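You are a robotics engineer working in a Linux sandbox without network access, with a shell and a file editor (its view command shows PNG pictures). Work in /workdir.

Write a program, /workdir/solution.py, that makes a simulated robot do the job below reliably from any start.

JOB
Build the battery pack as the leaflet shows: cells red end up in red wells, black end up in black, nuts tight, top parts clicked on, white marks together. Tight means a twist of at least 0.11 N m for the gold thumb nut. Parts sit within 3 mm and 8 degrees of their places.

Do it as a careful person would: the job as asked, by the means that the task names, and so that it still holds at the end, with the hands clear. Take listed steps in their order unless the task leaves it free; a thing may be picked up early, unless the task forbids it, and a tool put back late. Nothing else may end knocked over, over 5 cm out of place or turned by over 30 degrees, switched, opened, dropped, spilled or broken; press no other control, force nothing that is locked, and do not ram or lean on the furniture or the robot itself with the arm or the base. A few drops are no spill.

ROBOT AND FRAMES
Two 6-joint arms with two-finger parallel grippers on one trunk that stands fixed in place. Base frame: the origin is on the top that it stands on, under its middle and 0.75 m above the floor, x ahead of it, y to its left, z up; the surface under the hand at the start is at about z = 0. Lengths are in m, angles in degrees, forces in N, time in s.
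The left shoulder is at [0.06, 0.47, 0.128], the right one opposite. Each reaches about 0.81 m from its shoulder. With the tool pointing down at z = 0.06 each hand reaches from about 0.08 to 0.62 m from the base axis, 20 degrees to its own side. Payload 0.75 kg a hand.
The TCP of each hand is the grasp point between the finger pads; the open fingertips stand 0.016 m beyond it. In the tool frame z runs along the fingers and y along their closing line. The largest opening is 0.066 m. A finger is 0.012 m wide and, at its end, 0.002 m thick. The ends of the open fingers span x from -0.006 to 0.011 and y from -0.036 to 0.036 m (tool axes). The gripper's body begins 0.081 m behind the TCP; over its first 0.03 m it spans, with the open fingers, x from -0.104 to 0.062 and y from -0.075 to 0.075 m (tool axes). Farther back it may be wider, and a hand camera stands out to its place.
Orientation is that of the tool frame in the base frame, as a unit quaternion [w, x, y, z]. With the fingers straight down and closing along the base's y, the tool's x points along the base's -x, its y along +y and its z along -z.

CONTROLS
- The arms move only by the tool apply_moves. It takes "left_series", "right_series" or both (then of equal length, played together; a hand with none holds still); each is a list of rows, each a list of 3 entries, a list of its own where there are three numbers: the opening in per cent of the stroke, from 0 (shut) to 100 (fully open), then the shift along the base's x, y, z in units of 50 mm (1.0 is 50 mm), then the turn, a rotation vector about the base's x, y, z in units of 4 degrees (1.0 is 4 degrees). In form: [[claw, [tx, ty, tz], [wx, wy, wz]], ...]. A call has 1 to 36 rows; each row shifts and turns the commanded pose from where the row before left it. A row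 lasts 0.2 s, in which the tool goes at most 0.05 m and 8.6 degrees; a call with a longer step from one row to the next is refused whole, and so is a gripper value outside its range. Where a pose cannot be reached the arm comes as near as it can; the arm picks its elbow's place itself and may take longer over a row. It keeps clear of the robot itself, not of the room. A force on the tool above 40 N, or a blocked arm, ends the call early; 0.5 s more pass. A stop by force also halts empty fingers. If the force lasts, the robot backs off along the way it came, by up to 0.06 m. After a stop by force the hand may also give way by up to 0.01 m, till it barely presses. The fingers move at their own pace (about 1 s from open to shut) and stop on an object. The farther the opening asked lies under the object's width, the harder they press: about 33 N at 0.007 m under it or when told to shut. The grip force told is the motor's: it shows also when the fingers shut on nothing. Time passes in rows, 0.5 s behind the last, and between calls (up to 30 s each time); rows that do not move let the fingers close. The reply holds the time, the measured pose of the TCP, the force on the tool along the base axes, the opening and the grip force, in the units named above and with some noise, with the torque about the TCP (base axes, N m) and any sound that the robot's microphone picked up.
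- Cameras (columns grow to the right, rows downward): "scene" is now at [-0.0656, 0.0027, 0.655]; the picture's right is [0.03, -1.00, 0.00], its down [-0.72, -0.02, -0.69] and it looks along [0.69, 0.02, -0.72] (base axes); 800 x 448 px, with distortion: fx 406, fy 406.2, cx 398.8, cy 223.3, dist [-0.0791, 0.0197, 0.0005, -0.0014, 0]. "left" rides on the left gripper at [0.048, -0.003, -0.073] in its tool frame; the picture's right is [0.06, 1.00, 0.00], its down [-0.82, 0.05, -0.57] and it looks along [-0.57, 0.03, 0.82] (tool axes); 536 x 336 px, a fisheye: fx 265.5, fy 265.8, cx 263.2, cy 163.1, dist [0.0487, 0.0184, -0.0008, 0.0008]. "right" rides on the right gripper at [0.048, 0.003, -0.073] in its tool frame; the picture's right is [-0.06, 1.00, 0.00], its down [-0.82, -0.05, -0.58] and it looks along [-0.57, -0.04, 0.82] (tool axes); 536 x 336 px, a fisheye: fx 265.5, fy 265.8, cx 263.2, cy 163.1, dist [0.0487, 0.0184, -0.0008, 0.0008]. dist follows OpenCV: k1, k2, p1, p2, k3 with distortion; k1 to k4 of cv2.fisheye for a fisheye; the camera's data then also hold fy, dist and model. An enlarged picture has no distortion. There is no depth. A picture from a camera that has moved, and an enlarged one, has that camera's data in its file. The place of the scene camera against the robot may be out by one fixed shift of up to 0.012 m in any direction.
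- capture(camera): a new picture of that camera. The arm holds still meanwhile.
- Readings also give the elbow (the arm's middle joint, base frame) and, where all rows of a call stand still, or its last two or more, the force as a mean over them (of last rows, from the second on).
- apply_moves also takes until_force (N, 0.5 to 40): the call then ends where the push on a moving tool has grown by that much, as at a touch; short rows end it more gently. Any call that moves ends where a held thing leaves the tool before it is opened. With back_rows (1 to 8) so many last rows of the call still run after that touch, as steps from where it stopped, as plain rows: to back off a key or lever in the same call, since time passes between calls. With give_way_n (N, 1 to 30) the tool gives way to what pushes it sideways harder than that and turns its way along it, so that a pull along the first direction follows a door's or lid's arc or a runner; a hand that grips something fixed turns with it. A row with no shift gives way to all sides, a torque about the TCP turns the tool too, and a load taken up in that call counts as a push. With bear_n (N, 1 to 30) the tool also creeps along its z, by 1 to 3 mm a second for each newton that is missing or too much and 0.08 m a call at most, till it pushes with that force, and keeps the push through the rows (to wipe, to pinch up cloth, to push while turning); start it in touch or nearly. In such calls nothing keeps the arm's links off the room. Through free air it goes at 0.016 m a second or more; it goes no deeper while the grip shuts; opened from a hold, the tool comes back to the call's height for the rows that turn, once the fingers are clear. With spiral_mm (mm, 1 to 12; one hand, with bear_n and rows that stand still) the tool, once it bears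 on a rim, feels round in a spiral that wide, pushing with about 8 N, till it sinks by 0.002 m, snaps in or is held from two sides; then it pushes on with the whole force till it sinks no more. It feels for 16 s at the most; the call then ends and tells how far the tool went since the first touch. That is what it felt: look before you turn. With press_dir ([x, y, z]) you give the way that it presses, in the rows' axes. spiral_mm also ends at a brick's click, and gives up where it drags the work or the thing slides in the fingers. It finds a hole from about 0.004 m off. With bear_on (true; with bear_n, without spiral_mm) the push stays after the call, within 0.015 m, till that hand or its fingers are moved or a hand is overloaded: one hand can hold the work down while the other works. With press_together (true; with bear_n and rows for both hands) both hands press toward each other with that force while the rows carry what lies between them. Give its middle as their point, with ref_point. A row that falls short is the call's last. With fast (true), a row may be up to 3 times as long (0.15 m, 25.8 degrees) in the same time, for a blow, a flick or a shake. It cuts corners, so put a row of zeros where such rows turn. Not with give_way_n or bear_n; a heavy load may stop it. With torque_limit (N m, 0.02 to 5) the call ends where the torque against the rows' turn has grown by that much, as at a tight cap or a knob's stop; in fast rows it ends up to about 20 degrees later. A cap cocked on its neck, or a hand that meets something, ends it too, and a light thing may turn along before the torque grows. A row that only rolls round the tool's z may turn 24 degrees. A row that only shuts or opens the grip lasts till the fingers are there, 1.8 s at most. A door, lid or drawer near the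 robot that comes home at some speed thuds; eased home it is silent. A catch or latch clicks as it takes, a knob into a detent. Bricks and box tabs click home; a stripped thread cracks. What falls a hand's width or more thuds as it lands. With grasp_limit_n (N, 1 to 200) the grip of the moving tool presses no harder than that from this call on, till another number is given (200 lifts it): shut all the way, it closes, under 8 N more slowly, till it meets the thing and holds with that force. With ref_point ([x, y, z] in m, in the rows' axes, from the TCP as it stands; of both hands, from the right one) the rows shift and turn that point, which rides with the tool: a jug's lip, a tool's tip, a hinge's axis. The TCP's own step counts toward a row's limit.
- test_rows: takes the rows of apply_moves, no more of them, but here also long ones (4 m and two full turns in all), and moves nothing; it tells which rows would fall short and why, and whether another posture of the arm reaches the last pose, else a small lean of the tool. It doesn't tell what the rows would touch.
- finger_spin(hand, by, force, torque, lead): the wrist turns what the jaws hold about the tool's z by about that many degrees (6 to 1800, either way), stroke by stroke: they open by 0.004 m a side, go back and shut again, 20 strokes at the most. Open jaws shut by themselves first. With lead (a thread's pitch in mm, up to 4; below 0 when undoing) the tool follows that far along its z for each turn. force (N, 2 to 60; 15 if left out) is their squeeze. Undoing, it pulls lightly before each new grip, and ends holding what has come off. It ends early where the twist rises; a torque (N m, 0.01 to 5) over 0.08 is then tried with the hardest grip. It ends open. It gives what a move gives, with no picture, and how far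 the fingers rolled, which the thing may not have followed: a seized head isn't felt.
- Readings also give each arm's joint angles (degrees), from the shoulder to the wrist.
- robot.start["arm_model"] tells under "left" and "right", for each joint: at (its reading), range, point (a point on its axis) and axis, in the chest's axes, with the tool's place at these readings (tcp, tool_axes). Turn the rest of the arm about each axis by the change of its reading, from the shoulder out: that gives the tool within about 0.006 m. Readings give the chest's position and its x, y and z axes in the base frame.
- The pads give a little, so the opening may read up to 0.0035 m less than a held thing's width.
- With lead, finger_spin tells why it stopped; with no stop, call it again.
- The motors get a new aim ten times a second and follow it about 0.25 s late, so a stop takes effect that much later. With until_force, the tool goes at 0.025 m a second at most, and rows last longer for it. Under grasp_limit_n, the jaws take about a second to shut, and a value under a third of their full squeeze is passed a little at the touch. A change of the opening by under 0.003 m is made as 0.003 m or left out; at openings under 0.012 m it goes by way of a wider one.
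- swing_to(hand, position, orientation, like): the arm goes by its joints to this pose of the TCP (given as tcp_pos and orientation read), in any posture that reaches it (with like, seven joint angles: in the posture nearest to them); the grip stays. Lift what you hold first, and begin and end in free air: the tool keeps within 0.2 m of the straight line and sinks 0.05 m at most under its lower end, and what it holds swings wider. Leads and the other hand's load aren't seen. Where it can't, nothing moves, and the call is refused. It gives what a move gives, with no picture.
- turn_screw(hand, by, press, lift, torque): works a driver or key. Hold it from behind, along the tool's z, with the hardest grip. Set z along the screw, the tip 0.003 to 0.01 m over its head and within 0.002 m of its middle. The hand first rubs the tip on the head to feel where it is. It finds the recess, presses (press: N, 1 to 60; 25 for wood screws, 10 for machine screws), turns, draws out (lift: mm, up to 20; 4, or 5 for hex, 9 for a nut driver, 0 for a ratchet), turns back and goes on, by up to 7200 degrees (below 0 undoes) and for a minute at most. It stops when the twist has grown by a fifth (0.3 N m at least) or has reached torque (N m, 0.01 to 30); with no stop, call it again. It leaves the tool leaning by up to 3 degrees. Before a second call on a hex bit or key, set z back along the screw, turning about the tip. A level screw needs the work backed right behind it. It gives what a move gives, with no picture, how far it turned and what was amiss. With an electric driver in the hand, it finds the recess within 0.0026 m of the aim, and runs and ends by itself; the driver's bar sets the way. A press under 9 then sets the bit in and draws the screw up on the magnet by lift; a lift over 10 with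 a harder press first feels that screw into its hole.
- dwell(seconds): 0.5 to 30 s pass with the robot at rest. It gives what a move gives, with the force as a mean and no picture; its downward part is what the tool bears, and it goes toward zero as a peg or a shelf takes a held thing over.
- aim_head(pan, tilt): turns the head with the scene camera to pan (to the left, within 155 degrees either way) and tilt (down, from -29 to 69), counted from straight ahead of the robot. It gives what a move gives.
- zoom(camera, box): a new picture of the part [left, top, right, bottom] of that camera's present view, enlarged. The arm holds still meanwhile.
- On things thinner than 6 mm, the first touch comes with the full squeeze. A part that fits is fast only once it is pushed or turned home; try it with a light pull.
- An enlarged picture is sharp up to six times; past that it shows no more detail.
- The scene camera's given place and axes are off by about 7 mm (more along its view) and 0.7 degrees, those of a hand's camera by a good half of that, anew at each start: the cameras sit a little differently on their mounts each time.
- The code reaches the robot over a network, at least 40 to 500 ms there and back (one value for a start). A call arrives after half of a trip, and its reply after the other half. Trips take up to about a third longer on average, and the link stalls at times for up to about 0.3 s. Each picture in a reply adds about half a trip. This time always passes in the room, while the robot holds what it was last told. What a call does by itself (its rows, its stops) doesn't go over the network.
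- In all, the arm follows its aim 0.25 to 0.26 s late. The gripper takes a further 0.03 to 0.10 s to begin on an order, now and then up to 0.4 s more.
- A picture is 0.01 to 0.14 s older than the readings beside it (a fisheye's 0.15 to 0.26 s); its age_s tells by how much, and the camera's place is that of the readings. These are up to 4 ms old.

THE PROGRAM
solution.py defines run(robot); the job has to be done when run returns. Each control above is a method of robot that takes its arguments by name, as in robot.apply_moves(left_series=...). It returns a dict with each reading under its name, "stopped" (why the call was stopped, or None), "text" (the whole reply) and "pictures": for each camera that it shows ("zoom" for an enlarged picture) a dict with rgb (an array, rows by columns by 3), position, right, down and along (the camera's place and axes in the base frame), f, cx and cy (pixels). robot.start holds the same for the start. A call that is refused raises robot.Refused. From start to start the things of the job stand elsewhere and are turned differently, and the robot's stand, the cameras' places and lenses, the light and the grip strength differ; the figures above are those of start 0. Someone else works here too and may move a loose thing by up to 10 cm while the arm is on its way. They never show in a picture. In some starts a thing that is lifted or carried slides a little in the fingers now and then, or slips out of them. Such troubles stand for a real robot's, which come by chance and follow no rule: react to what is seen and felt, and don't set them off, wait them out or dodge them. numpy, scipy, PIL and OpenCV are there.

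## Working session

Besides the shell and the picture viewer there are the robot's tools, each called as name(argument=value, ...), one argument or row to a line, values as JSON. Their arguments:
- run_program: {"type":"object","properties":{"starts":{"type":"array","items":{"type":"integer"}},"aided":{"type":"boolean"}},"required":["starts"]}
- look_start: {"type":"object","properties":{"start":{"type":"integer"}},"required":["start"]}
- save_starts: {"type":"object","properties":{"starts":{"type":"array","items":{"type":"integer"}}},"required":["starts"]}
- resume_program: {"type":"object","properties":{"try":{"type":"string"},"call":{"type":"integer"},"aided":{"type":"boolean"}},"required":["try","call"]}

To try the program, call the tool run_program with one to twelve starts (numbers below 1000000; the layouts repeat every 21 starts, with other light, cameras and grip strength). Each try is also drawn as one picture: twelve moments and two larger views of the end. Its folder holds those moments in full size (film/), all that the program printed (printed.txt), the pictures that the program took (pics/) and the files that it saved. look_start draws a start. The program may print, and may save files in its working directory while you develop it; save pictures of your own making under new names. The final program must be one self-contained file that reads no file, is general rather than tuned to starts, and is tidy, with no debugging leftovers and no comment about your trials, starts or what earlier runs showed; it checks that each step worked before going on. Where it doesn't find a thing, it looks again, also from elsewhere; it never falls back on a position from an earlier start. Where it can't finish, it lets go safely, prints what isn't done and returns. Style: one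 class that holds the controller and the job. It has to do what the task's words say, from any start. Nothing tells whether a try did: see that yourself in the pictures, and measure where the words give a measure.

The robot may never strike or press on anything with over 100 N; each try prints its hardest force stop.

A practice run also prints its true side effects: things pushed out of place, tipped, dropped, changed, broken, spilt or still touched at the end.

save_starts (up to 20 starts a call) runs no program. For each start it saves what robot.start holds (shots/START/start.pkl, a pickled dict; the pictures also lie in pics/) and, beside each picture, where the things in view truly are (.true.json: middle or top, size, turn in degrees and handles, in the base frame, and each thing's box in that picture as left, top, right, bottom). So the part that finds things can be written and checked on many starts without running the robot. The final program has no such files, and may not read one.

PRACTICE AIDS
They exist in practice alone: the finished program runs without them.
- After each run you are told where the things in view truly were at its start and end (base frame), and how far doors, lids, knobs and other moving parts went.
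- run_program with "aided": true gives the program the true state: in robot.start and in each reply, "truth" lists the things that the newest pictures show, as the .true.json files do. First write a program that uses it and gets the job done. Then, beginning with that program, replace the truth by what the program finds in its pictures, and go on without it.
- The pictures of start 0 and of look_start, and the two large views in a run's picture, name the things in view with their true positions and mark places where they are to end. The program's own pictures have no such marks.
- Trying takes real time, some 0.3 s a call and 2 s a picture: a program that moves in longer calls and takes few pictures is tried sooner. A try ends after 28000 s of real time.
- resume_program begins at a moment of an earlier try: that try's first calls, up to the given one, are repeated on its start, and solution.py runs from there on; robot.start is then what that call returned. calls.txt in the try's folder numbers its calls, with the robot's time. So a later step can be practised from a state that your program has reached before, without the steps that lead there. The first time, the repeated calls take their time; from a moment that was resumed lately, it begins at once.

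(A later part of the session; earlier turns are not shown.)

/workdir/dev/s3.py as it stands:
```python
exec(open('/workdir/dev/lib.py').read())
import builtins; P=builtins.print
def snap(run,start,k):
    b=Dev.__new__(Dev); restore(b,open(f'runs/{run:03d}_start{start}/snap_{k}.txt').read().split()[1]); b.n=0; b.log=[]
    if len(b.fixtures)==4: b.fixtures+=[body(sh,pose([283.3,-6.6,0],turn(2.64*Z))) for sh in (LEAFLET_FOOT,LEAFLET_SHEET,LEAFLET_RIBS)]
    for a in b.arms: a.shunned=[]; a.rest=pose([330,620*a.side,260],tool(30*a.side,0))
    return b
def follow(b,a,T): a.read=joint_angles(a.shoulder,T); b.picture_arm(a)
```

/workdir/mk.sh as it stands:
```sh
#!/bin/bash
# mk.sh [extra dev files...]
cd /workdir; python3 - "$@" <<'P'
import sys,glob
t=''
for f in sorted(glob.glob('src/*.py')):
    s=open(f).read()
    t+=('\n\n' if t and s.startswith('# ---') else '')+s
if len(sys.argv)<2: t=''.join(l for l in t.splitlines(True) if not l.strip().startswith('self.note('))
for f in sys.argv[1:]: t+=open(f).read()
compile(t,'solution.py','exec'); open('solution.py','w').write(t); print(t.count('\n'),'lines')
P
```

```bash
cd /workdir; export OMP_NUM_THREADS=1 OPENBLAS_NUM_THREADS=1; (timeout 560 python3 dev/p3.py 0 1 2 3 4 5 6 7 8 10 > /tmp/p3a.txt 2>&1 &); timeout 560 python3 dev/p3.py 11 12 13 14 15 16 17 18 > /tmp/p3b.txt 2>&1; sleep 15; cat /tmp/p3a.txt /tmp/p3b.txt | cut -c1-330
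```

```text
0 457 69 pin 36 q3=96 c=0.0 | arc l165/165 lean 0 9s | pin 36 q3=108 c=0.0 | arc r142/142 lean 25 5s
1 549 -7 cell [13 r27/18 r30/18 l25/18 l25/18] 12s | link [23 l37/32 l35/32 l45/32 l45/32] 2s | cover [30 l19/56 l15/56 l40/56 l40/56] 7s | pin 36 q3=81 c=0.0 | arc l120/120 lean 35 4s | pin 36 q3=89 c=0.0 | arc r98/98 lean 45 2s
2 440 123 pin 36 q3=97 c=0.0 | arc l165/165 lean 0 10s | pin 36 q3=103 c=0.0 | arc r142/142 lean 25 5s
3 431 -47 pin 36 q3=97 c=0.0 | arc l165/165 lean 0 10s | pin 36 q3=104 c=0.0 | arc r142/142 lean 25 6s | modul [16 l5/25 l5/25 l30/25 l30/25] 1s
4 450 27 pin 36 q3=97 c=0.0 | arc l165/165 lean 0 10s | pin 36 q3=104 c=0.0 | arc r142/142 lean 30 5s
5 432 76 pin 36 q3=96 c=0.0 | arc l165/165 lean 0 9s | pin 36 q3=107 c=0.0 | arc r142/142 lean 30 5s | modul [20 l16/25 l15/25 l35/25 l35/25] 4s
6 499 -1 pin 36 q3=88 c=0.0 | arc l158/158 lean 40 6s | pin 36 q3=99 c=0.0 | arc r120/120 lean 35 4s
11 547 14 pin 36 q3=80 c=0.0 | arc l120/120 lean 35 4s | pin 36 q3=90 c=0.0 | arc r98/98 lean 45 2s | modul [20 l30/40 l30/40 l45/25 l45/25] 1s
12 492 95 pin 36 q3=89 c=0.0 | arc l158/158 lean 35 7s | none nut
13 499 37 pin 36 q3=89 c=0.0 | arc l142/142 lean 30 6s | pin 36 q3=97 c=0.0 | arc r120/120 lean 35 4s
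14 442 112 pin 36 q3=97 c=0.0 | arc l165/165 lean 0 9s | pin 36 q3=107 c=0.0 | arc r150/150 lean 40 5s
15 449 95 pin 36 q3=97 c=0.0 | arc l165/165 lean 0 10s | pin 36 q3=103 c=0.0 | arc r150/150 lean 40 5s | modul [21 r45/25 r45/25 r35/25 r35/25] 3s
16 439 -20 pin 36 q3=97 c=0.0 | arc l165/165 lean 0 9s | pin 36 q3=108 c=0.0 | arc r142/142 lean 25 5s
17 439 -31 pin 36 q3=96 c=0.0 | arc l165/165 lean 0 10s | pin 36 q3=103 c=0.0 | arc r142/142 lean 30 5s
18 433 -57 link [22 l40/12 l40/12 l15/12 l15/12] 4s | pin 36 q3=96 c=0.0 | arc l165/165 lean 0 9s | pin 36 q3=108 c=0.0 | arc r142/142 lean 30 5s | modul [14 l10/25 l10/25 l30/25 l30/25] 1s
```

```bash
cd /workdir; sleep 45; tail -3 /tmp/p3a.txt | cut -c1-330; ./mk.sh dev/wrap.py
```

```text
6 499 -1 pin 36 q3=88 c=0.0 | arc l158/158 lean 40 6s | pin 36 q3=99 c=0.0 | arc r120/120 lean 35 4s
7 545 -30 cell [14 r26/18 r30/18 l25/18 l25/18] 13s | pin 36 q3=80 c=0.1 | arc l120/120 lean 35 4s | pin 36 q3=89 c=0.0 | arc r98/98 lean 45 2s | modul [31 l45/25 l44/25 l45/25 l45/25] 3s
8 483 73 pin 36 q3=87 c=0.0 | arc l158/158 lean 25 7s | pin 36 q3=95 c=0.0 | arc r120/120 lean 40 3s
2183 lines
```

run_program(
  starts=[20,41,57,63,61,70,74,51,77,44,45,54],
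)

```text
start 20: the program ran to its end; ended at 1760 s after 1210 calls; force stops 0; side effects: bp balancer is still touched; picture: runs/030_start20/film.png
truly, at the start (base frame, m): pack cell middle [0.522, -0.096, 0.038], turned -44.0 degrees; pack cell middle [0.525, -0.195, 0.038], turned 90.0 degrees; pack cell middle [0.552, -0.325, 0.038], turned 23.0 degrees; pack cell middle [0.369, -0.048, 0.038], turned 97.0 degrees; pack cell middle [0.428, -0.141, 0.038], turned 156.0 degrees; pack cell middle [0.409, -0.332, 0.038], turned -80.0 degrees; cell spacer frame middle [0.365, -0.22, 0.022], turned 90.0 degrees; cell link middle [0.523, 0.163, 0.016], turned -101.0 degrees; cell link middle [0.599, 0.217, 0.011], turned -180.0 degrees; cell link middle [0.451, 0.427, 0.016], turned 73.0 degrees; pack cover middle [0.295, 0.323, 0.019], turned 151.0 degrees; gold thumb nut middle [0.5, -0.311, 0.012], turned 151.0 degrees; gold thumb nut middle [0.51, 0.41, 0.012], turned 14.0 degrees; balance module middle [0.369, 0.178, 0.011], turned 15.0 degrees; green plug-in fuse middle [0.531, 0.368, 0.01], turned -82.0 degrees; yellow dust cap middle [0.475, 0.347, 0.013], turned 148.0 degrees
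truly, at the end (base frame, m): pack cell middle [0.424, 0.068, 0.05], turned -26.0 degrees; pack cell middle [0.428, -0.008, 0.05], turned -177.0 degrees; pack cell middle [0.426, 0.03, 0.05], turned 26.0 degrees; pack cell middle [0.459, 0.031, 0.05], turned 146.0 degrees; pack cell middle [0.461, -0.006, 0.05], turned -108.0 degrees; pack cell middle [0.457, 0.069, 0.05], turned -96.0 degrees; cell spacer frame middle [0.443, 0.031, 0.066], turned 93.0 degrees; cell link middle [0.445, -0.008, 0.087], turned -87.0 degrees; cell link middle [0.442, 0.03, 0.087], turned 92.0 degrees; cell link middle [0.441, 0.068, 0.087], turned -88.0 degrees; pack cover middle [0.442, 0.031, 0.106], turned 93.0 degrees; gold thumb nut middle [0.447, -0.047, 0.111], turned 139.0 degrees; gold thumb nut middle [0.439, 0.108, 0.111], turned -45.0 degrees; balance module middle [0.444, 0.004, 0.111], turned 93.0 degrees; green plug-in fuse middle [0.532, 0.368, 0.01], turned -82.0 degrees; yellow dust cap middle [0.475, 0.346, 0.013], turned 148.0 degrees
Trouble: the link is no longer where it was.

start 41: the program ran to its end; ended at 1770 s after 1179 calls; force stops 0; side effects: bp balancer is still touched; picture: runs/030_start41/film.png
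truly, at the start (base frame, m): pack cell middle [0.522, -0.096, 0.038], turned -44.0 degrees; pack cell middle [0.525, -0.195, 0.038], turned 90.0 degrees; pack cell middle [0.552, -0.325, 0.038], turned 23.0 degrees; pack cell middle [0.369, -0.048, 0.038], turned 97.0 degrees; pack cell middle [0.428, -0.141, 0.038], turned 156.0 degrees; pack cell middle [0.409, -0.332, 0.038], turned -80.0 degrees; cell spacer frame middle [0.365, -0.22, 0.022], turned 90.0 degrees; cell link middle [0.523, 0.163, 0.016], turned -101.0 degrees; cell link middle [0.599, 0.217, 0.011], turned -180.0 degrees; cell link middle [0.451, 0.427, 0.016], turned 73.0 degrees; pack cover middle [0.295, 0.323, 0.019], turned 151.0 degrees; gold thumb nut middle [0.5, -0.311, 0.012], turned 151.0 degrees; gold thumb nut middle [0.51, 0.41, 0.012], turned 14.0 degrees; balance module middle [0.369, 0.178, 0.011], turned 15.0 degrees; green plug-in fuse middle [0.531, 0.368, 0.01], turned -82.0 degrees; yellow dust cap middle [0.475, 0.347, 0.013], turned 148.0 degrees
truly, at the end (base frame, m): pack cell middle [0.419, 0.07, 0.05], turned -27.0 degrees; pack cell middle [0.422, -0.006, 0.05], turned 78.0 degrees; pack cell middle [0.421, 0.032, 0.05], turned 23.0 degrees; pack cell middle [0.454, 0.033, 0.05], turned 84.0 degrees; pack cell middle [0.455, -0.005, 0.05], turned -111.0 degrees; pack cell middle [0.452, 0.071, 0.05], turned -143.0 degrees; cell spacer frame middle [0.437, 0.033, 0.066], turned 92.0 degrees; cell link middle [0.438, -0.006, 0.087], turned -88.0 degrees; cell link middle [0.437, 0.033, 0.087], turned 92.0 degrees; cell link middle [0.436, 0.07, 0.087], turned 92.0 degrees; pack cover middle [0.437, 0.033, 0.106], turned 92.0 degrees; gold thumb nut middle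 [0.44, -0.046, 0.111], turned 167.0 degrees; gold thumb nut middle [0.434, 0.11, 0.111], turned -42.0 degrees; balance module middle [0.439, 0.005, 0.111], turned 92.0 degrees; green plug-in fuse middle [0.532, 0.368, 0.01], turned -82.0 degrees; yellow dust cap middle [0.475, 0.347, 0.013], turned 148.0 degrees

start 57: the program ran to its end; ended at 2036 s after 1284 calls; force stops 0; side effects: bp balancer is still touched; picture: runs/030_start57/film.png
truly, at the start (base frame, m): pack cell middle [0.546, -0.075, 0.038], turned -3.0 degrees; pack cell middle [0.525, -0.195, 0.038], turned 90.0 degrees; pack cell middle [0.551, -0.286, 0.038], turned 145.0 degrees; pack cell middle [0.465, -0.14, 0.038], turned 90.0 degrees; pack cell middle [0.465, -0.195, 0.038], turned 90.0 degrees; pack cell middle [0.456, -0.319, 0.038], turned 131.0 degrees; cell spacer frame middle [0.365, -0.22, 0.022], turned 90.0 degrees; cell link middle [0.341, 0.138, 0.016], turned -40.0 degrees; cell link middle [0.493, 0.255, 0.016], turned -65.0 degrees; cell link middle [0.579, 0.321, 0.015], turned -64.0 degrees; pack cover middle [0.36, 0.28, 0.025], turned 90.0 degrees; gold thumb nut middle [0.543, -0.33, 0.012], turned 170.0 degrees; gold thumb nut middle [0.407, 0.44, 0.012], turned 68.0 degrees; balance module middle [0.593, -0.033, 0.006], turned 86.0 degrees; green plug-in fuse middle [0.556, 0.377, 0.01], turned -23.0 degrees; yellow dust cap middle [0.446, 0.394, 0.013], turned 41.0 degrees
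truly, at the end (base frame, m): pack cell middle [0.455, 0.03, 0.05], turned -16.0 degrees; pack cell middle [0.423, -0.009, 0.05], turned 92.0 degrees; pack cell middle [0.422, 0.029, 0.05], turned -111.0 degrees; pack cell middle [0.421, 0.067, 0.05], turned 105.0 degrees; pack cell middle [0.454, 0.068, 0.05], turned -72.0 degrees; pack cell middle [0.455, -0.008, 0.05], turned -84.0 degrees; cell spacer frame middle [0.438, 0.03, 0.066], turned 92.0 degrees; cell link middle [0.437, 0.068, 0.087], turned 92.0 degrees; cell link middle [0.439, -0.008, 0.087], turned -89.0 degrees; cell link middle [0.438, 0.03, 0.087], turned -88.0 degrees; pack cover middle [0.437, 0.03, 0.106], turned 92.0 degrees; gold thumb nut middle [0.44, -0.049, 0.111], turned -158.0 degrees; gold thumb nut middle [0.436, 0.107, 0.111], turned 12.0 degrees; balance module middle [0.438, 0.003, 0.112], turned 92.0 degrees; green plug-in fuse middle [0.556, 0.377, 0.01], turned -23.0 degrees; yellow dust cap middle [0.446, 0.394, 0.013], turned 41.0 degrees
Trouble: the right arm was stopped (stopped in row 7 (right hand): the held thing left the tool; the commanded

start 63: the program ran to its end; ended at 1917 s after 1203 calls; force stops 0; side effects: bp balancer is still touched; picture: runs/030_start63/film.png
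truly, at the start (base frame, m): pack cell middle [0.525, -0.14, 0.038], turned 90.0 degrees; pack cell middle [0.525, -0.195, 0.038], turned 90.0 degrees; pack cell middle [0.476, -0.297, 0.038], turned 104.0 degrees; pack cell middle [0.386, -0.091, 0.038], turned 46.0 degrees; pack cell middle [0.428, -0.188, 0.038], turned 61.0 degrees; pack cell middle [0.422, -0.304, 0.038], turned 133.0 degrees; cell spacer frame middle [0.365, -0.22, 0.022], turned 90.0 degrees; cell link middle [0.466, 0.213, 0.016], turned -84.0 degrees; cell link middle [0.58, 0.068, 0.015], turned -112.0 degrees; cell link middle [0.471, 0.395, 0.016], turned 162.0 degrees; pack cover middle [0.36, 0.28, 0.025], turned 90.0 degrees; gold thumb nut middle [0.495, -0.339, 0.012], turned -142.0 degrees; gold thumb nut middle [0.363, 0.41, 0.012], turned 16.0 degrees; balance module middle [0.363, 0.063, 0.011], turned 92.0 degrees; green plug-in fuse middle [0.522, 0.32, 0.01], turned 157.0 degrees; yellow dust cap middle [0.519, 0.414, 0.013], turned 89.0 degrees
truly, at the end (base frame, m): pack cell middle [0.454, 0.032, 0.05], turned 74.0 degrees; pack cell middle [0.422, -0.006, 0.05], turned 90.0 degrees; pack cell middle [0.421, 0.032, 0.05], turned -134.0 degrees; pack cell middle [0.421, 0.07, 0.05], turned 46.0 degrees; pack cell middle [0.454, 0.07, 0.05], turned 61.0 degrees; pack cell middle [0.455, -0.006, 0.05], turned 3.0 degrees; cell spacer frame middle [0.438, 0.032, 0.066], turned 91.0 degrees; cell link middle [0.438, -0.006, 0.087], turned -90.0 degrees; cell link middle [0.437, 0.069, 0.087], turned -89.0 degrees; cell link middle [0.438, 0.032, 0.087], turned -89.0 degrees; pack cover middle [0.439, 0.031, 0.106], turned 91.0 degrees; gold thumb nut middle [0.439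, -0.046, 0.111], turned -106.0 degrees; gold thumb nut middle [0.437, 0.11, 0.111], turned -41.0 degrees; balance module middle [0.439, 0.003, 0.111], turned 91.0 degrees; green plug-in fuse middle [0.521, 0.32, 0.01], turned 157.0 degrees; yellow dust cap middle [0.519, 0.414, 0.013], turned 89.0 degrees
Trouble: the right arm was stopped (stopped in row 7 (right hand): the held thing left the tool; the commanded
Trouble: the cell is no longer where it was.

start 61: the program ran to its end; ended at 2203 s after 1313 calls; force stops 0; side effects: bp balancer is still touched; picture: runs/030_start61/film.png
truly, at the start (base frame, m): pack cell middle [0.597, -0.063, 0.038], turned -85.0 degrees; pack cell middle [0.575, -0.195, 0.038], turned 90.0 degrees; pack cell middle [0.552, -0.327, 0.038], turned -118.0 degrees; pack cell middle [0.405, 0.095, 0.038], turned 128.0 degrees; pack cell middle [0.515, -0.195, 0.038], turned 90.0 degrees; pack cell middle [0.515, -0.25, 0.038], turned 90.0 degrees; cell spacer frame middle [0.415, -0.22, 0.022], turned 90.0 degrees; cell link middle [0.393, 0.05, 0.016], turned -97.0 degrees; cell link middle [0.529, 0.272, 0.016], turned 51.0 degrees; cell link middle [0.56, 0.334, 0.016], turned -94.0 degrees; pack cover middle [0.522, 0.455, 0.017], turned 149.0 degrees; gold thumb nut middle [0.59, -0.461, 0.007], turned -19.0 degrees; gold thumb nut middle [0.612, 0.282, 0.012], turned 169.0 degrees; balance module middle [0.428, 0.257, 0.011], turned -40.0 degrees; green plug-in fuse middle [0.368, 0.307, 0.011], turned 77.0 degrees; yellow dust cap middle [0.44, 0.303, 0.013], turned -7.0 degrees
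truly, at the end (base frame, m): pack cell middle [0.469, -0.009, 0.05], turned -43.0 degrees; pack cell middle [0.503, 0.029, 0.05], turned 171.0 degrees; pack cell middle [0.471, 0.068, 0.05], turned 103.0 degrees; pack cell middle [0.47, 0.029, 0.05], turned -47.0 degrees; cell spacer frame middle [0.486, 0.029, 0.066], turned 89.0 degrees; cell link middle [0.485, -0.009, 0.087], turned -91.0 degrees; cell link middle [0.487, 0.067, 0.087], turned 88.0 degrees; cell link middle [0.486, 0.029, 0.087], turned -91.0 degrees; pack cover middle [0.487, 0.029, 0.106], turned 89.0 degrees; gold thumb nut middle [0.485, -0.049, 0.111], turned 16.0 degrees; gold thumb nut middle [0.488, 0.107, 0.111], turned 126.0 degrees; balance module middle [0.486, 0.002, 0.111], turned 89.0 degrees; green plug-in fuse middle [0.37, 0.307, 0.011], turned 76.0 degrees; yellow dust cap middle [0.439, 0.303, 0.013], turned -7.0 degrees; cell holder middle [0.486, 0.029, 0.058], turned 89.0 degrees; battery kit tray middle [0.489, 0.03, 0.01], turned 90.0 degrees

start 70: the program ran to its end; ended at 2038 s after 1287 calls; force stops 1, the hardest at 40 N; side effects: none; picture: runs/030_start70/film.png
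truly, at the start (base frame, m): pack cell middle [0.625, -0.14, 0.038], turned 90.0 degrees; pack cell middle [0.625, -0.195, 0.038], turned 90.0 degrees; pack cell middle [0.451, 0.029, 0.038], turned -19.0 degrees; pack cell middle [0.565, -0.195, 0.038], turned 90.0 degrees; pack cell middle [0.53, -0.327, 0.038], turned 51.0 degrees; cell spacer frame middle [0.465, -0.22, 0.022], turned 90.0 degrees; cell link middle [0.435, 0.137, 0.016], turned -55.0 degrees; cell link middle [0.564, 0.24, 0.016], turned -102.0 degrees; cell link middle [0.592, 0.325, 0.016], turned 22.0 degrees; pack cover middle [0.417, 0.318, 0.022], turned -80.0 degrees; gold thumb nut middle [0.575, 0.459, 0.009], turned 125.0 degrees; balance module middle [0.656, 0.129, 0.011], turned -95.0 degrees; green plug-in fuse middle [0.663, 0.36, 0.011], turned -68.0 degrees; yellow dust cap middle [0.508, 0.416, 0.013], turned 147.0 degrees; battery pack leaflet middle [0.279, -0.033, 0.133], turned 91.0 degrees; cell holder middle [0.54, 0.03, 0.058], turned 90.0 degrees
truly, at the end (base frame, m): pack cell middle [0.522, -0.006, 0.05], turned 45.0 degrees; pack cell middle [0.522, 0.032, 0.05], turned -167.0 degrees; pack cell middle [0.555, -0.006, 0.05], turned 39.0 degrees; cell spacer frame middle [0.539, 0.032, 0.066], turned 90.0 degrees; cell link middle [0.54, 0.07, 0.087], turned 90.0 degrees; cell link middle [0.539, -0.006, 0.087], turned -91.0 degrees; cell link middle [0.539, 0.032, 0.087], turned 91.0 degrees; pack cover middle [0.469, 0.085, 0.079], turned 21.0 degrees; gold thumb nut middle [0.633, -0.364, 0.012], turned 168.0 degrees; gold thumb nut middle [0.536, 0.11, 0.114], turned -179.0 degrees; balance module middle [0.652, 0.131, 0.011], turned -94.0 degrees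; green plug-in fuse middle [0.654, 0.364, 0.011], turned -70.0 degrees; yellow dust cap middle [0.501, 0.418, 0.013], turned 147.0 degrees
Trouble: the cover is no longer where it was.
Trouble: the left arm was stopped (stopped in row 4 (left hand): the force on the tool passed its limit at 40 
Trouble: the holder has moved.
Trouble: the holder has moved.
Trouble: the holder has moved.
Trouble: the holder has moved.
Trouble: the holder has moved.
Trouble: the holder has moved.
Trouble: the holder has moved.
Trouble: the holder has moved.
Trouble: the holder has moved.
Trouble: the holder has moved.
Not done: a thumb nut, a thumb nut, the balance module, the fuse, the dust cap.

start 74: the program ran to its end; ended at 2186 s after 1498 calls; force stops 0; side effects: bp balancer is still touched; picture: runs/030_start74/film.png
truly, at the start (base frame, m): pack cell middle [0.652, -0.087, 0.038], turned -45.0 degrees; pack cell middle [0.625, -0.195, 0.038], turned 90.0 degrees; pack cell middle [0.625, -0.25, 0.038], turned 90.0 degrees; pack cell middle [0.451, 0.112, 0.038], turned 171.0 degrees; pack cell middle [0.565, -0.195, 0.038], turned 90.0 degrees; pack cell middle [0.565, -0.25, 0.038], turned 90.0 degrees; cell spacer frame middle [0.465, -0.22, 0.022], turned 90.0 degrees; cell link middle [0.438, 0.05, 0.016], turned 2.0 degrees; cell link middle [0.68, 0.143, 0.015], turned -106.0 degrees; cell link middle [0.612, 0.333, 0.016], turned 117.0 degrees; pack cover middle [0.46, 0.28, 0.025], turned 90.0 degrees; gold thumb nut middle [0.624, -0.329, 0.012], turned 18.0 degrees; gold thumb nut middle [0.547, 0.425, 0.012], turned -85.0 degrees; balance module middle [0.699, 0.408, 0.006], turned -87.0 degrees; green plug-in fuse middle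 [0.503, 0.395, 0.01], turned 14.0 degrees; yellow dust cap middle [0.547, 0.389, 0.013], turned 73.0 degrees
truly, at the end (base frame, m): pack cell middle [0.523, 0.029, 0.05], turned -14.0 degrees; pack cell middle [0.522, -0.009, 0.05], turned 76.0 degrees; pack cell middle [0.556, 0.029, 0.05], turned -142.0 degrees; pack cell middle [0.523, 0.067, 0.05], turned 75.0 degrees; cell spacer frame middle [0.539, 0.029, 0.066], turned 89.0 degrees; cell link middle [0.54, 0.029, 0.087], turned 90.0 degrees; cell link middle [0.539, 0.067, 0.087], turned -90.0 degrees; cell link middle [0.539, -0.008, 0.087], turned 90.0 degrees; pack cover middle [0.539, 0.029, 0.106], turned 90.0 degrees; gold thumb nut middle [0.538, -0.049, 0.111], turned 15.0 degrees; gold thumb nut middle [0.54, 0.107, 0.111], turned -131.0 degrees; balance module middle [0.539, 0.002, 0.111], turned 90.0 degrees; green plug-in fuse middle [0.502, 0.396, 0.01], turned 14.0 degrees; yellow dust cap middle [0.546, 0.389, 0.013], turned 73.0 degrees; cell holder middle [0.539, 0.029, 0.058], turned 89.0 degrees; battery kit tray middle [0.539, 0.03, 0.01], turned 90.0 degrees
Trouble: the left hand cannot set the cell down as it holds it.
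Trouble: the module is no longer where it was.
Trouble: the left hand cannot set the module down as it holds it.

start 51: the program ran to its end; ended at 2123 s after 1284 calls; force stops 0; side effects: bp balancer is still touched; picture: runs/030_start51/film.png
truly, at the start (base frame, m): pack cell middle [0.575, -0.14, 0.038], turned 90.0 degrees; pack cell middle [0.575, -0.195, 0.038], turned 90.0 degrees; pack cell middle [0.564, -0.327, 0.038], turned 12.0 degrees; pack cell middle [0.387, 0.059, 0.038], turned -54.0 degrees; pack cell middle [0.515, -0.195, 0.038], turned 90.0 degrees; pack cell middle [0.521, -0.29, 0.038], turned -177.0 degrees; cell spacer frame middle [0.415, -0.22, 0.022], turned 90.0 degrees; cell link middle [0.433, 0.195, 0.016], turned -119.0 degrees; cell link middle [0.416, 0.261, 0.016], turned -71.0 degrees; cell link middle [0.512, 0.426, 0.016], turned 82.0 degrees; pack cover middle [0.432, 0.43, 0.019], turned -94.0 degrees; gold thumb nut middle [0.639, -0.41, 0.007], turned 20.0 degrees; balance module middle [0.561, 0.199, 0.011], turned -84.0 degrees; green plug-in fuse middle [0.585, 0.43, 0.011], turned 32.0 degrees; yellow dust cap middle [0.592, 0.342, 0.013], turned 6.0 degrees; battery pack leaflet middle [0.224, 0.09, 0.133], turned 90.0 degrees
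truly, at the end (base frame, m): pack cell middle [0.477, -0.01, 0.05], turned 56.0 degrees; pack cell middle [0.48, 0.066, 0.05], turned 103.0 degrees; pack cell middle [0.478, 0.028, 0.05], turned 175.0 degrees; cell spacer frame middle [0.494, 0.028, 0.066], turned 88.0 degrees; cell link middle [0.493, -0.01, 0.087], turned -93.0 degrees; cell link middle [0.494, 0.027, 0.087], turned -93.0 degrees; cell link middle [0.496, 0.066, 0.087], turned 88.0 degrees; pack cover middle [0.495, 0.028, 0.106], turned 87.0 degrees; gold thumb nut middle [0.491, -0.05, 0.111], turned 54.0 degrees; gold thumb nut middle [0.498, 0.105, 0.111], turned -165.0 degrees; balance module middle [0.494, 0.001, 0.111], turned 87.0 degrees; green plug-in fuse middle [0.586, 0.428, 0.011], turned 33.0 degrees; yellow dust cap middle [0.592, 0.342, 0.013], turned 6.0 degrees; cell holder middle [0.494, 0.027, 0.058], turned 87.0 degrees; battery kit tray middle [0.49, 0.03, 0.01], turned 90.0 degrees; battery pack leaflet middle [0.224, 0.09, 0.133], turned 90.0 degrees

start 77: the program ran to its end; ended at 1974 s after 1192 calls; force stops 0; side effects: bp balancer is still touched; picture: runs/030_start77/film.png
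truly, at the start (base frame, m): pack cell middle [0.484, -0.091, 0.038], turned -162.0 degrees; pack cell middle [0.525, -0.195, 0.038], turned 90.0 degrees; pack cell middle [0.525, -0.25, 0.038], turned 90.0 degrees; pack cell middle [0.346, 0.07, 0.038], turned -160.0 degrees; pack cell middle [0.428, -0.219, 0.038], turned -62.0 degrees; pack cell middle [0.465, -0.25, 0.038], turned 90.0 degrees; cell spacer frame middle [0.365, -0.22, 0.022], turned 90.0 degrees; cell link middle [0.439, 0.178, 0.016], turned 24.0 degrees; cell link middle [0.541, 0.219, 0.016], turned 123.0 degrees; cell link middle [0.453, 0.412, 0.016], turned 26.0 degrees; pack cover middle [0.344, 0.289, 0.025], turned 110.0 degrees; gold thumb nut middle [0.569, -0.357, 0.012], turned 57.0 degrees; gold thumb nut middle [0.542, 0.433, 0.012], turned 7.0 degrees; balance module middle [0.549, -0.029, 0.011], turned -178.0 degrees; green plug-in fuse middle [0.538, 0.296, 0.01], turned -47.0 degrees; yellow dust cap middle [0.538, 0.36, 0.013], turned 68.0 degrees
truly, at the end (base frame, m): pack cell middle [0.419, 0.03, 0.05], turned -139.0 degrees; pack cell middle [0.42, 0.068, 0.05], turned 105.0 degrees; pack cell middle [0.452, 0.029, 0.05], turned -176.0 degrees; pack cell middle [0.418, -0.008, 0.05], turned -108.0 degrees; pack cell middle [0.453, 0.067, 0.05], turned -32.0 degrees; cell spacer frame middle [0.435, 0.03, 0.066], turned 89.0 degrees; cell link middle [0.435, -0.008, 0.087], turned 89.0 degrees; cell link middle [0.435, 0.03, 0.087], turned 89.0 degrees; cell link middle [0.437, 0.067, 0.087], turned 88.0 degrees; pack cover middle [0.435, 0.029, 0.106], turned 89.0 degrees; gold thumb nut middle [0.434, -0.049, 0.111], turned 56.0 degrees; gold thumb nut middle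 [0.437, 0.107, 0.111], turned -42.0 degrees; balance module middle [0.434, 0.003, 0.111], turned 89.0 degrees; green plug-in fuse middle [0.539, 0.297, 0.01], turned -47.0 degrees; yellow dust cap middle [0.538, 0.36, 0.013], turned 68.0 degrees; cell holder middle [0.436, 0.029, 0.058], turned 89.0 degrees

start 44: the program ran to its end; ended at 1853 s after 1295 calls; force stops 0; side effects: bp balancer is still touched; picture: runs/030_start44/film.png
truly, at the start (base frame, m): pack cell middle [0.551, -0.056, 0.038], turned -21.0 degrees; pack cell middle [0.525, -0.195, 0.038], turned 90.0 degrees; pack cell middle [0.528, -0.286, 0.038], turned -76.0 degrees; pack cell middle [0.383, -0.088, 0.038], turned -92.0 degrees; pack cell middle [0.465, -0.195, 0.038], turned 90.0 degrees; pack cell middle [0.401, -0.335, 0.038], turned 137.0 degrees; cell spacer frame middle [0.365, -0.22, 0.022], turned 90.0 degrees; cell link middle [0.455, 0.23, 0.016], turned 82.0 degrees; cell link middle [0.351, 0.106, 0.016], turned 66.0 degrees; cell link middle [0.383, 0.416, 0.016], turned -32.0 degrees; pack cover middle [0.36, 0.28, 0.025], turned 90.0 degrees; gold thumb nut middle [0.566, -0.404, 0.007], turned 150.0 degrees; gold thumb nut middle [0.47, 0.421, 0.012], turned -8.0 degrees; balance module middle [0.52, 0.241, 0.011], turned 10.0 degrees; green plug-in fuse middle [0.47, 0.36, 0.01], turned -49.0 degrees; yellow dust cap middle [0.541, 0.306, 0.013], turned 123.0 degrees
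truly, at the end (base frame, m): pack cell middle [0.427, 0.066, 0.05], turned -7.0 degrees; pack cell middle [0.424, -0.01, 0.05], turned 147.0 degrees; pack cell middle [0.459, 0.027, 0.05], turned -123.0 degrees; pack cell middle [0.425, 0.028, 0.05], turned -16.0 degrees; pack cell middle [0.457, -0.011, 0.05], turned -46.0 degrees; cell spacer frame middle [0.442, 0.028, 0.066], turned 88.0 degrees; cell link middle [0.441, -0.01, 0.087], turned 88.0 degrees; cell link middle [0.444, 0.066, 0.087], turned 88.0 degrees; cell link middle [0.442, 0.028, 0.087], turned 88.0 degrees; pack cover middle [0.441, 0.027, 0.106], turned 88.0 degrees; gold thumb nut middle [0.439, -0.05, 0.111], turned 88.0 degrees; gold thumb nut middle [0.445, 0.106, 0.111], turned -98.0 degrees; balance module middle [0.44, 0.0, 0.111], turned 88.0 degrees; green plug-in fuse middle [0.471, 0.361, 0.01], turned -49.0 degrees; yellow dust cap middle [0.541, 0.306, 0.013], turned 123.0 degrees; cell holder middle [0.442, 0.028, 0.058], turned 88.0 degrees

start 45: the program ran to its end; ended at 1891 s after 1304 calls; force stops 0; side effects: bp balancer is still touched; picture: runs/030_start45/film.png
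truly, at the start (base frame, m): pack cell middle [0.536, -0.081, 0.038], turned -66.0 degrees; pack cell middle [0.525, -0.195, 0.038], turned 90.0 degrees; pack cell middle [0.519, -0.289, 0.038], turned -52.0 degrees; pack cell middle [0.465, -0.14, 0.038], turned 90.0 degrees; pack cell middle [0.422, -0.224, 0.038], turned 84.0 degrees; pack cell middle [0.465, -0.25, 0.038], turned 90.0 degrees; cell spacer frame middle [0.365, -0.22, 0.022], turned 90.0 degrees; cell link middle [0.351, -0.035, 0.016], turned -1.0 degrees; cell link middle [0.451, 0.216, 0.016], turned 139.0 degrees; cell link middle [0.527, 0.469, 0.011], turned -109.0 degrees; pack cover middle [0.36, 0.28, 0.025], turned 90.0 degrees; gold thumb nut middle [0.535, -0.343, 0.012], turned -45.0 degrees; gold thumb nut middle [0.446, 0.371, 0.012], turned 86.0 degrees; balance module middle [0.347, 0.059, 0.011], turned -39.0 degrees; green plug-in fuse middle [0.467, 0.324, 0.01], turned -27.0 degrees; yellow dust cap middle [0.426, 0.412, 0.013], turned -81.0 degrees
truly, at the end (base frame, m): pack cell middle [0.423, 0.068, 0.05], turned 91.0 degrees; pack cell middle [0.423, 0.03, 0.05], turned 97.0 degrees; pack cell middle [0.423, -0.008, 0.05], turned 92.0 degrees; pack cell middle [0.456, -0.008, 0.05], turned -38.0 degrees; pack cell middle [0.455, 0.068, 0.05], turned 29.0 degrees; cell spacer frame middle [0.439, 0.03, 0.066], turned 90.0 degrees; cell link middle [0.439, -0.009, 0.087], turned -90.0 degrees; cell link middle [0.439, 0.068, 0.087], turned 89.0 degrees; cell link middle [0.439, 0.03, 0.087], turned -90.0 degrees; pack cover middle [0.44, 0.029, 0.106], turned 90.0 degrees; gold thumb nut middle [0.439, -0.048, 0.111], turned -48.0 degrees; gold thumb nut middle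 [0.439, 0.108, 0.111], turned 41.0 degrees; balance module middle [0.44, 0.001, 0.111], turned 90.0 degrees; green plug-in fuse middle [0.468, 0.324, 0.01], turned -27.0 degrees; yellow dust cap middle [0.427, 0.412, 0.013], turned -81.0 degrees; cell holder middle [0.439, 0.03, 0.058], turned 90.0 degrees

start 54: the program ran to its end; ended at 2133 s after 1319 calls; force stops 0; side effects: bp balancer is still touched; picture: runs/030_start54/film.png
truly, at the start (base frame, m): pack cell middle [0.575, -0.102, 0.038], turned 179.0 degrees; pack cell middle [0.575, -0.195, 0.038], turned 90.0 degrees; pack cell middle [0.554, -0.292, 0.038], turned -170.0 degrees; pack cell middle [0.397, 0.048, 0.038], turned -123.0 degrees; pack cell middle [0.515, -0.195, 0.038], turned 90.0 degrees; pack cell middle [0.513, -0.339, 0.038], turned 76.0 degrees; cell spacer frame middle [0.415, -0.22, 0.022], turned 90.0 degrees; cell link middle [0.383, 0.096, 0.016], turned -101.0 degrees; cell link middle [0.61, 0.16, 0.016], turned -1.0 degrees; cell link middle [0.565, 0.31, 0.016], turned 90.0 degrees; pack cover middle [0.421, 0.406, 0.02], turned 86.0 degrees; gold thumb nut middle [0.622, 0.462, 0.007], turned 74.0 degrees; balance module middle [0.383, -0.026, 0.011], turned 79.0 degrees; green plug-in fuse middle [0.519, 0.391, 0.01], turned -37.0 degrees; yellow dust cap middle [0.507, 0.336, 0.013], turned -2.0 degrees; battery pack leaflet middle [0.213, 0.095, 0.133], turned 85.0 degrees
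truly, at the end (base frame, m): pack cell middle [0.473, 0.066, 0.05], turned -164.0 degrees; pack cell middle [0.473, 0.028, 0.05], turned -142.0 degrees; pack cell middle [0.506, 0.029, 0.05], turned -79.0 degrees; pack cell middle [0.473, -0.01, 0.05], turned 109.0 degrees; pack cell middle [0.506, -0.009, 0.05], turned -31.0 degrees; cell spacer frame middle [0.489, 0.028, 0.066], turned -90.0 degrees; cell link middle [0.489, -0.009, 0.087], turned -90.0 degrees; cell link middle [0.489, 0.066, 0.087], turned 90.0 degrees; cell link middle [0.489, 0.029, 0.087], turned 90.0 degrees; pack cover middle [0.489, 0.029, 0.106], turned 91.0 degrees; gold thumb nut middle [0.49, -0.049, 0.111], turned 61.0 degrees; gold thumb nut middle [0.489, 0.107, 0.111], turned -46.0 degrees; balance module middle [0.489, 0.002, 0.111], turned 91.0 degrees; green plug-in fuse middle [0.518, 0.392, 0.01], turned -37.0 degrees; yellow dust cap middle [0.506, 0.336, 0.013], turned -1.0 degrees; cell holder middle [0.489, 0.029, 0.058], turned 90.0 degrees
Trouble: the link is no longer where it was.
```

```bash
cd /workdir; tail -30 runs/030_start20/dev.txt; wc -l src/*; grep -n "def bear" -A70 src/45_handling*
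```

```text
           ~~~~~~~~~~~~^^^^^^^^
  File "solution.py", line 2045, in fill
    return self.persist(lambda: self.advance(target), lambda: self.done(target), 12)
           ~~~~~~~~~~~~^^^^^^^^^^^^^^^^^^^^^^^^^^^^^^^^^^^^^^^^^^^^^^^^^^^^^^^^^^^^^
  File "solution.py", line 2038, in persist
    if done() or not (self.attempt(step) or self.clear_hands()):
                      ~~~~~~~~~~~~^^^^^^
  File "solution.py", line 2022, in attempt
    step(*arguments)
    ~~~~^^^^^^^^^^^^
  File "solution.py", line 2045, in <lambda>
    return self.persist(lambda: self.advance(target), lambda: self.done(target), 12)
                                ~~~~~~~~~~~~^^^^^^^^
  File "solution.py", line 2000, in advance
    return self.bring(target)
           ~~~~~~~~~~^^^^^^^^
  File "solution.py", line 1993, in bring
    self.insert(last.arm, target)
    ~~~~~~~~~~~^^^^^^^^^^^^^^^^^^
  File "solution.py", line 1781, in insert
    gate = click_home()
  File "solution.py", line 1759, in click_home
    self.bear(arm, aim(0)[1], part.kind.push, push_fit=True)
    ~~~~~~~~~^^^^^^^^^^^^^^^^^^^^^^^^^^^^^^^^^^^^^^^^^^^^^^^
  File "solution.py", line 1705, in bear
    for motions in [straight] + [ring[:3], ring[3:6], ring[6:]] * (push_fit and stage < 18)]
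                                ~~~~~~~~~~~~~~~~~~~~~~~~~~~~~~~~^~~~~~~~~~~~~~~~~~~~~~~~~~~
TypeError: can't multiply sequence by non-int of type 'numpy.bool'

calls 1210 cpu 196
   292 src/10_geometry.py
   177 src/20_arm.py
   139 src/25_parts.py
   286 src/30_vision.py
    93 src/35_search.py
   461 src/40_class.py
   472 src/45_handling.py
   150 src/50_job.py
  2070 total
234:    def bear(self, arm, point, force, push_fit=False):
235-        """Pushes down at a point, harder and harder up to a force or till a click, and eases off again.
236-
237-        With a push fit the hand circles while the push is light, so that a part that hangs on a rim finds its way in,
238-        and it keeps a little of the push at the end, so as not to draw the part out again.
239-        """
240-        def push(motions, to):
241-            path = [reading_for(arm, motion @ T) for motion in motions]
242-            return self.play(arm, path, 2, Record(point=point, forces=np.linspace(reached, to, len(path) + 1)[1:]))
243-
244-        T, clicks, reached, straight = true_pose(arm, arm.aim), self.clicks, 0, [pose()] * 4
245-        ring = [shifted(about(point, np.sin(np.radians(2 * a)) * Z), 1.3 * turn(a * Z) @ X) for a in range(0, 360, 45)]
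246-        steps = [(motions, stage) for stage in np.linspace(0, force, int(np.ceil(force / 10)) + 1)[1:]
247-                 for motions in [straight] + [ring[:3], ring[3:6], ring[6:]] * (push_fit and stage < 18)]
248-        for motions, stage in steps + [(straight[:2], force)]:
249-            reached = 0 if push(motions, stage) else stage
250-            self.note('bear', arm)
251-            T = shifted(T, min(arm.T[2, 3] - T[2, 3] - 1, 0) * Z)
252-            if self.clicks > clicks:
253-                break
254-        push(straight, 6 * push_fit)
255-
256-    def insert(self, arm, target):
257-        """Lowers the held part into its seat past each of its gates, feeling for the way where it is stopped."""
258-        part, gates, clicks = arm.held, arm.held.kind.gates, self.clicks
259-        spin = part.kind.spins[self.way_for_held(arm, [[self.seat(target)]], gates[0] + 28).spin]
260-        foot = part.shape.middle - np.sign(target.T[2, 2]) * (part.shape.high - part.shape.low)[2] / 2 * Z
261-        long = norm(part.shape.high[:2]) / 60
262-        turns = [0.7 / max(long, 1)] * 2 + [3 if len(part.kind.spins) > 2 else min(0.3 / long, 0.8)]
263-
264-        def seat():
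265-            return self.seat(target) @ spin
266-
267-        def offset():
268-            return np.r_[place(part.T, foot) - place(seat(), foot), twist_between(seat(), part.T)[5]]
269-
270-        def aim(height, lead=np.zeros(3)):
271-            T = shifted(about(seat()[:3, 3], lead[2] * Z) @ seat(), [*lead[:2], height])
272-            return T @ inverse(arm.grip), place(T, foot)
273-
274-        def next_gate(margin):
275-            """Looks for the first gate that the part, with its higher end, has not passed by a margin."""
276-            self.look_at_held(arm, 0.6, seat())
277-            self.note('looked', arm, seat())
278-            heights = place(part.T, part.shape.points)[:, 2] - place(seat(), part.shape.points)[:, 2]
279-            ahead = [gate for gate in gates if max(heights.mean(), heights.max() - 1) > gate - margin]
280-            part.place = None if ahead == gates else target
281-            return max(ahead, default=0)
282-
283-        def feel(gate, attempt):
284-            lead = np.zeros(3)
285-            for k, depth in enumerate(LIGHT_FEEL if attempt % 2 else FIRM_FEEL):
286-                self.nudge(arm, *aim(gate - depth, lead), [0.15, 0.15, 1, *turns], 3)
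287-                self.note('feel', arm, seat())
288-                if offset()[2] < gate - 2:
289-                    break
290-                bearing = 1.1 * k + 2.4 * attempt
291-                spot = (0.35 + 0.04 * attempt) * np.sqrt(k) * np.array([np.cos(bearing), np.sin(bearing), 0])
292-                lead = lead + np.clip(spot - offset()[[0, 1, 3]], -1.2, 1.2) * [1, 1, turns[2] < 3]
293-                lead = spot + np.clip(lead - spot, [-1.8, -1.8, -1], [1.8, 1.8, 1])
294-            self.trust(arm)
295-
296-        def click_home():
297-            """Pushes till the part clicks; returns the gate from which to start again if it stays high."""
298-            for _ in range(2):
299-                if self.clicks == clicks:
300-                    self.glide(arm, aim(offset()[2] - 2)[0], 3)
301-                    self.bear(arm, aim(0)[1], part.kind.push, push_fit=True)
302-                    self.note('pushed', arm, seat())
303-                if self.clicks == clicks and next_gate(gates[0] - 2.7):
304-                    return gates[0]
```

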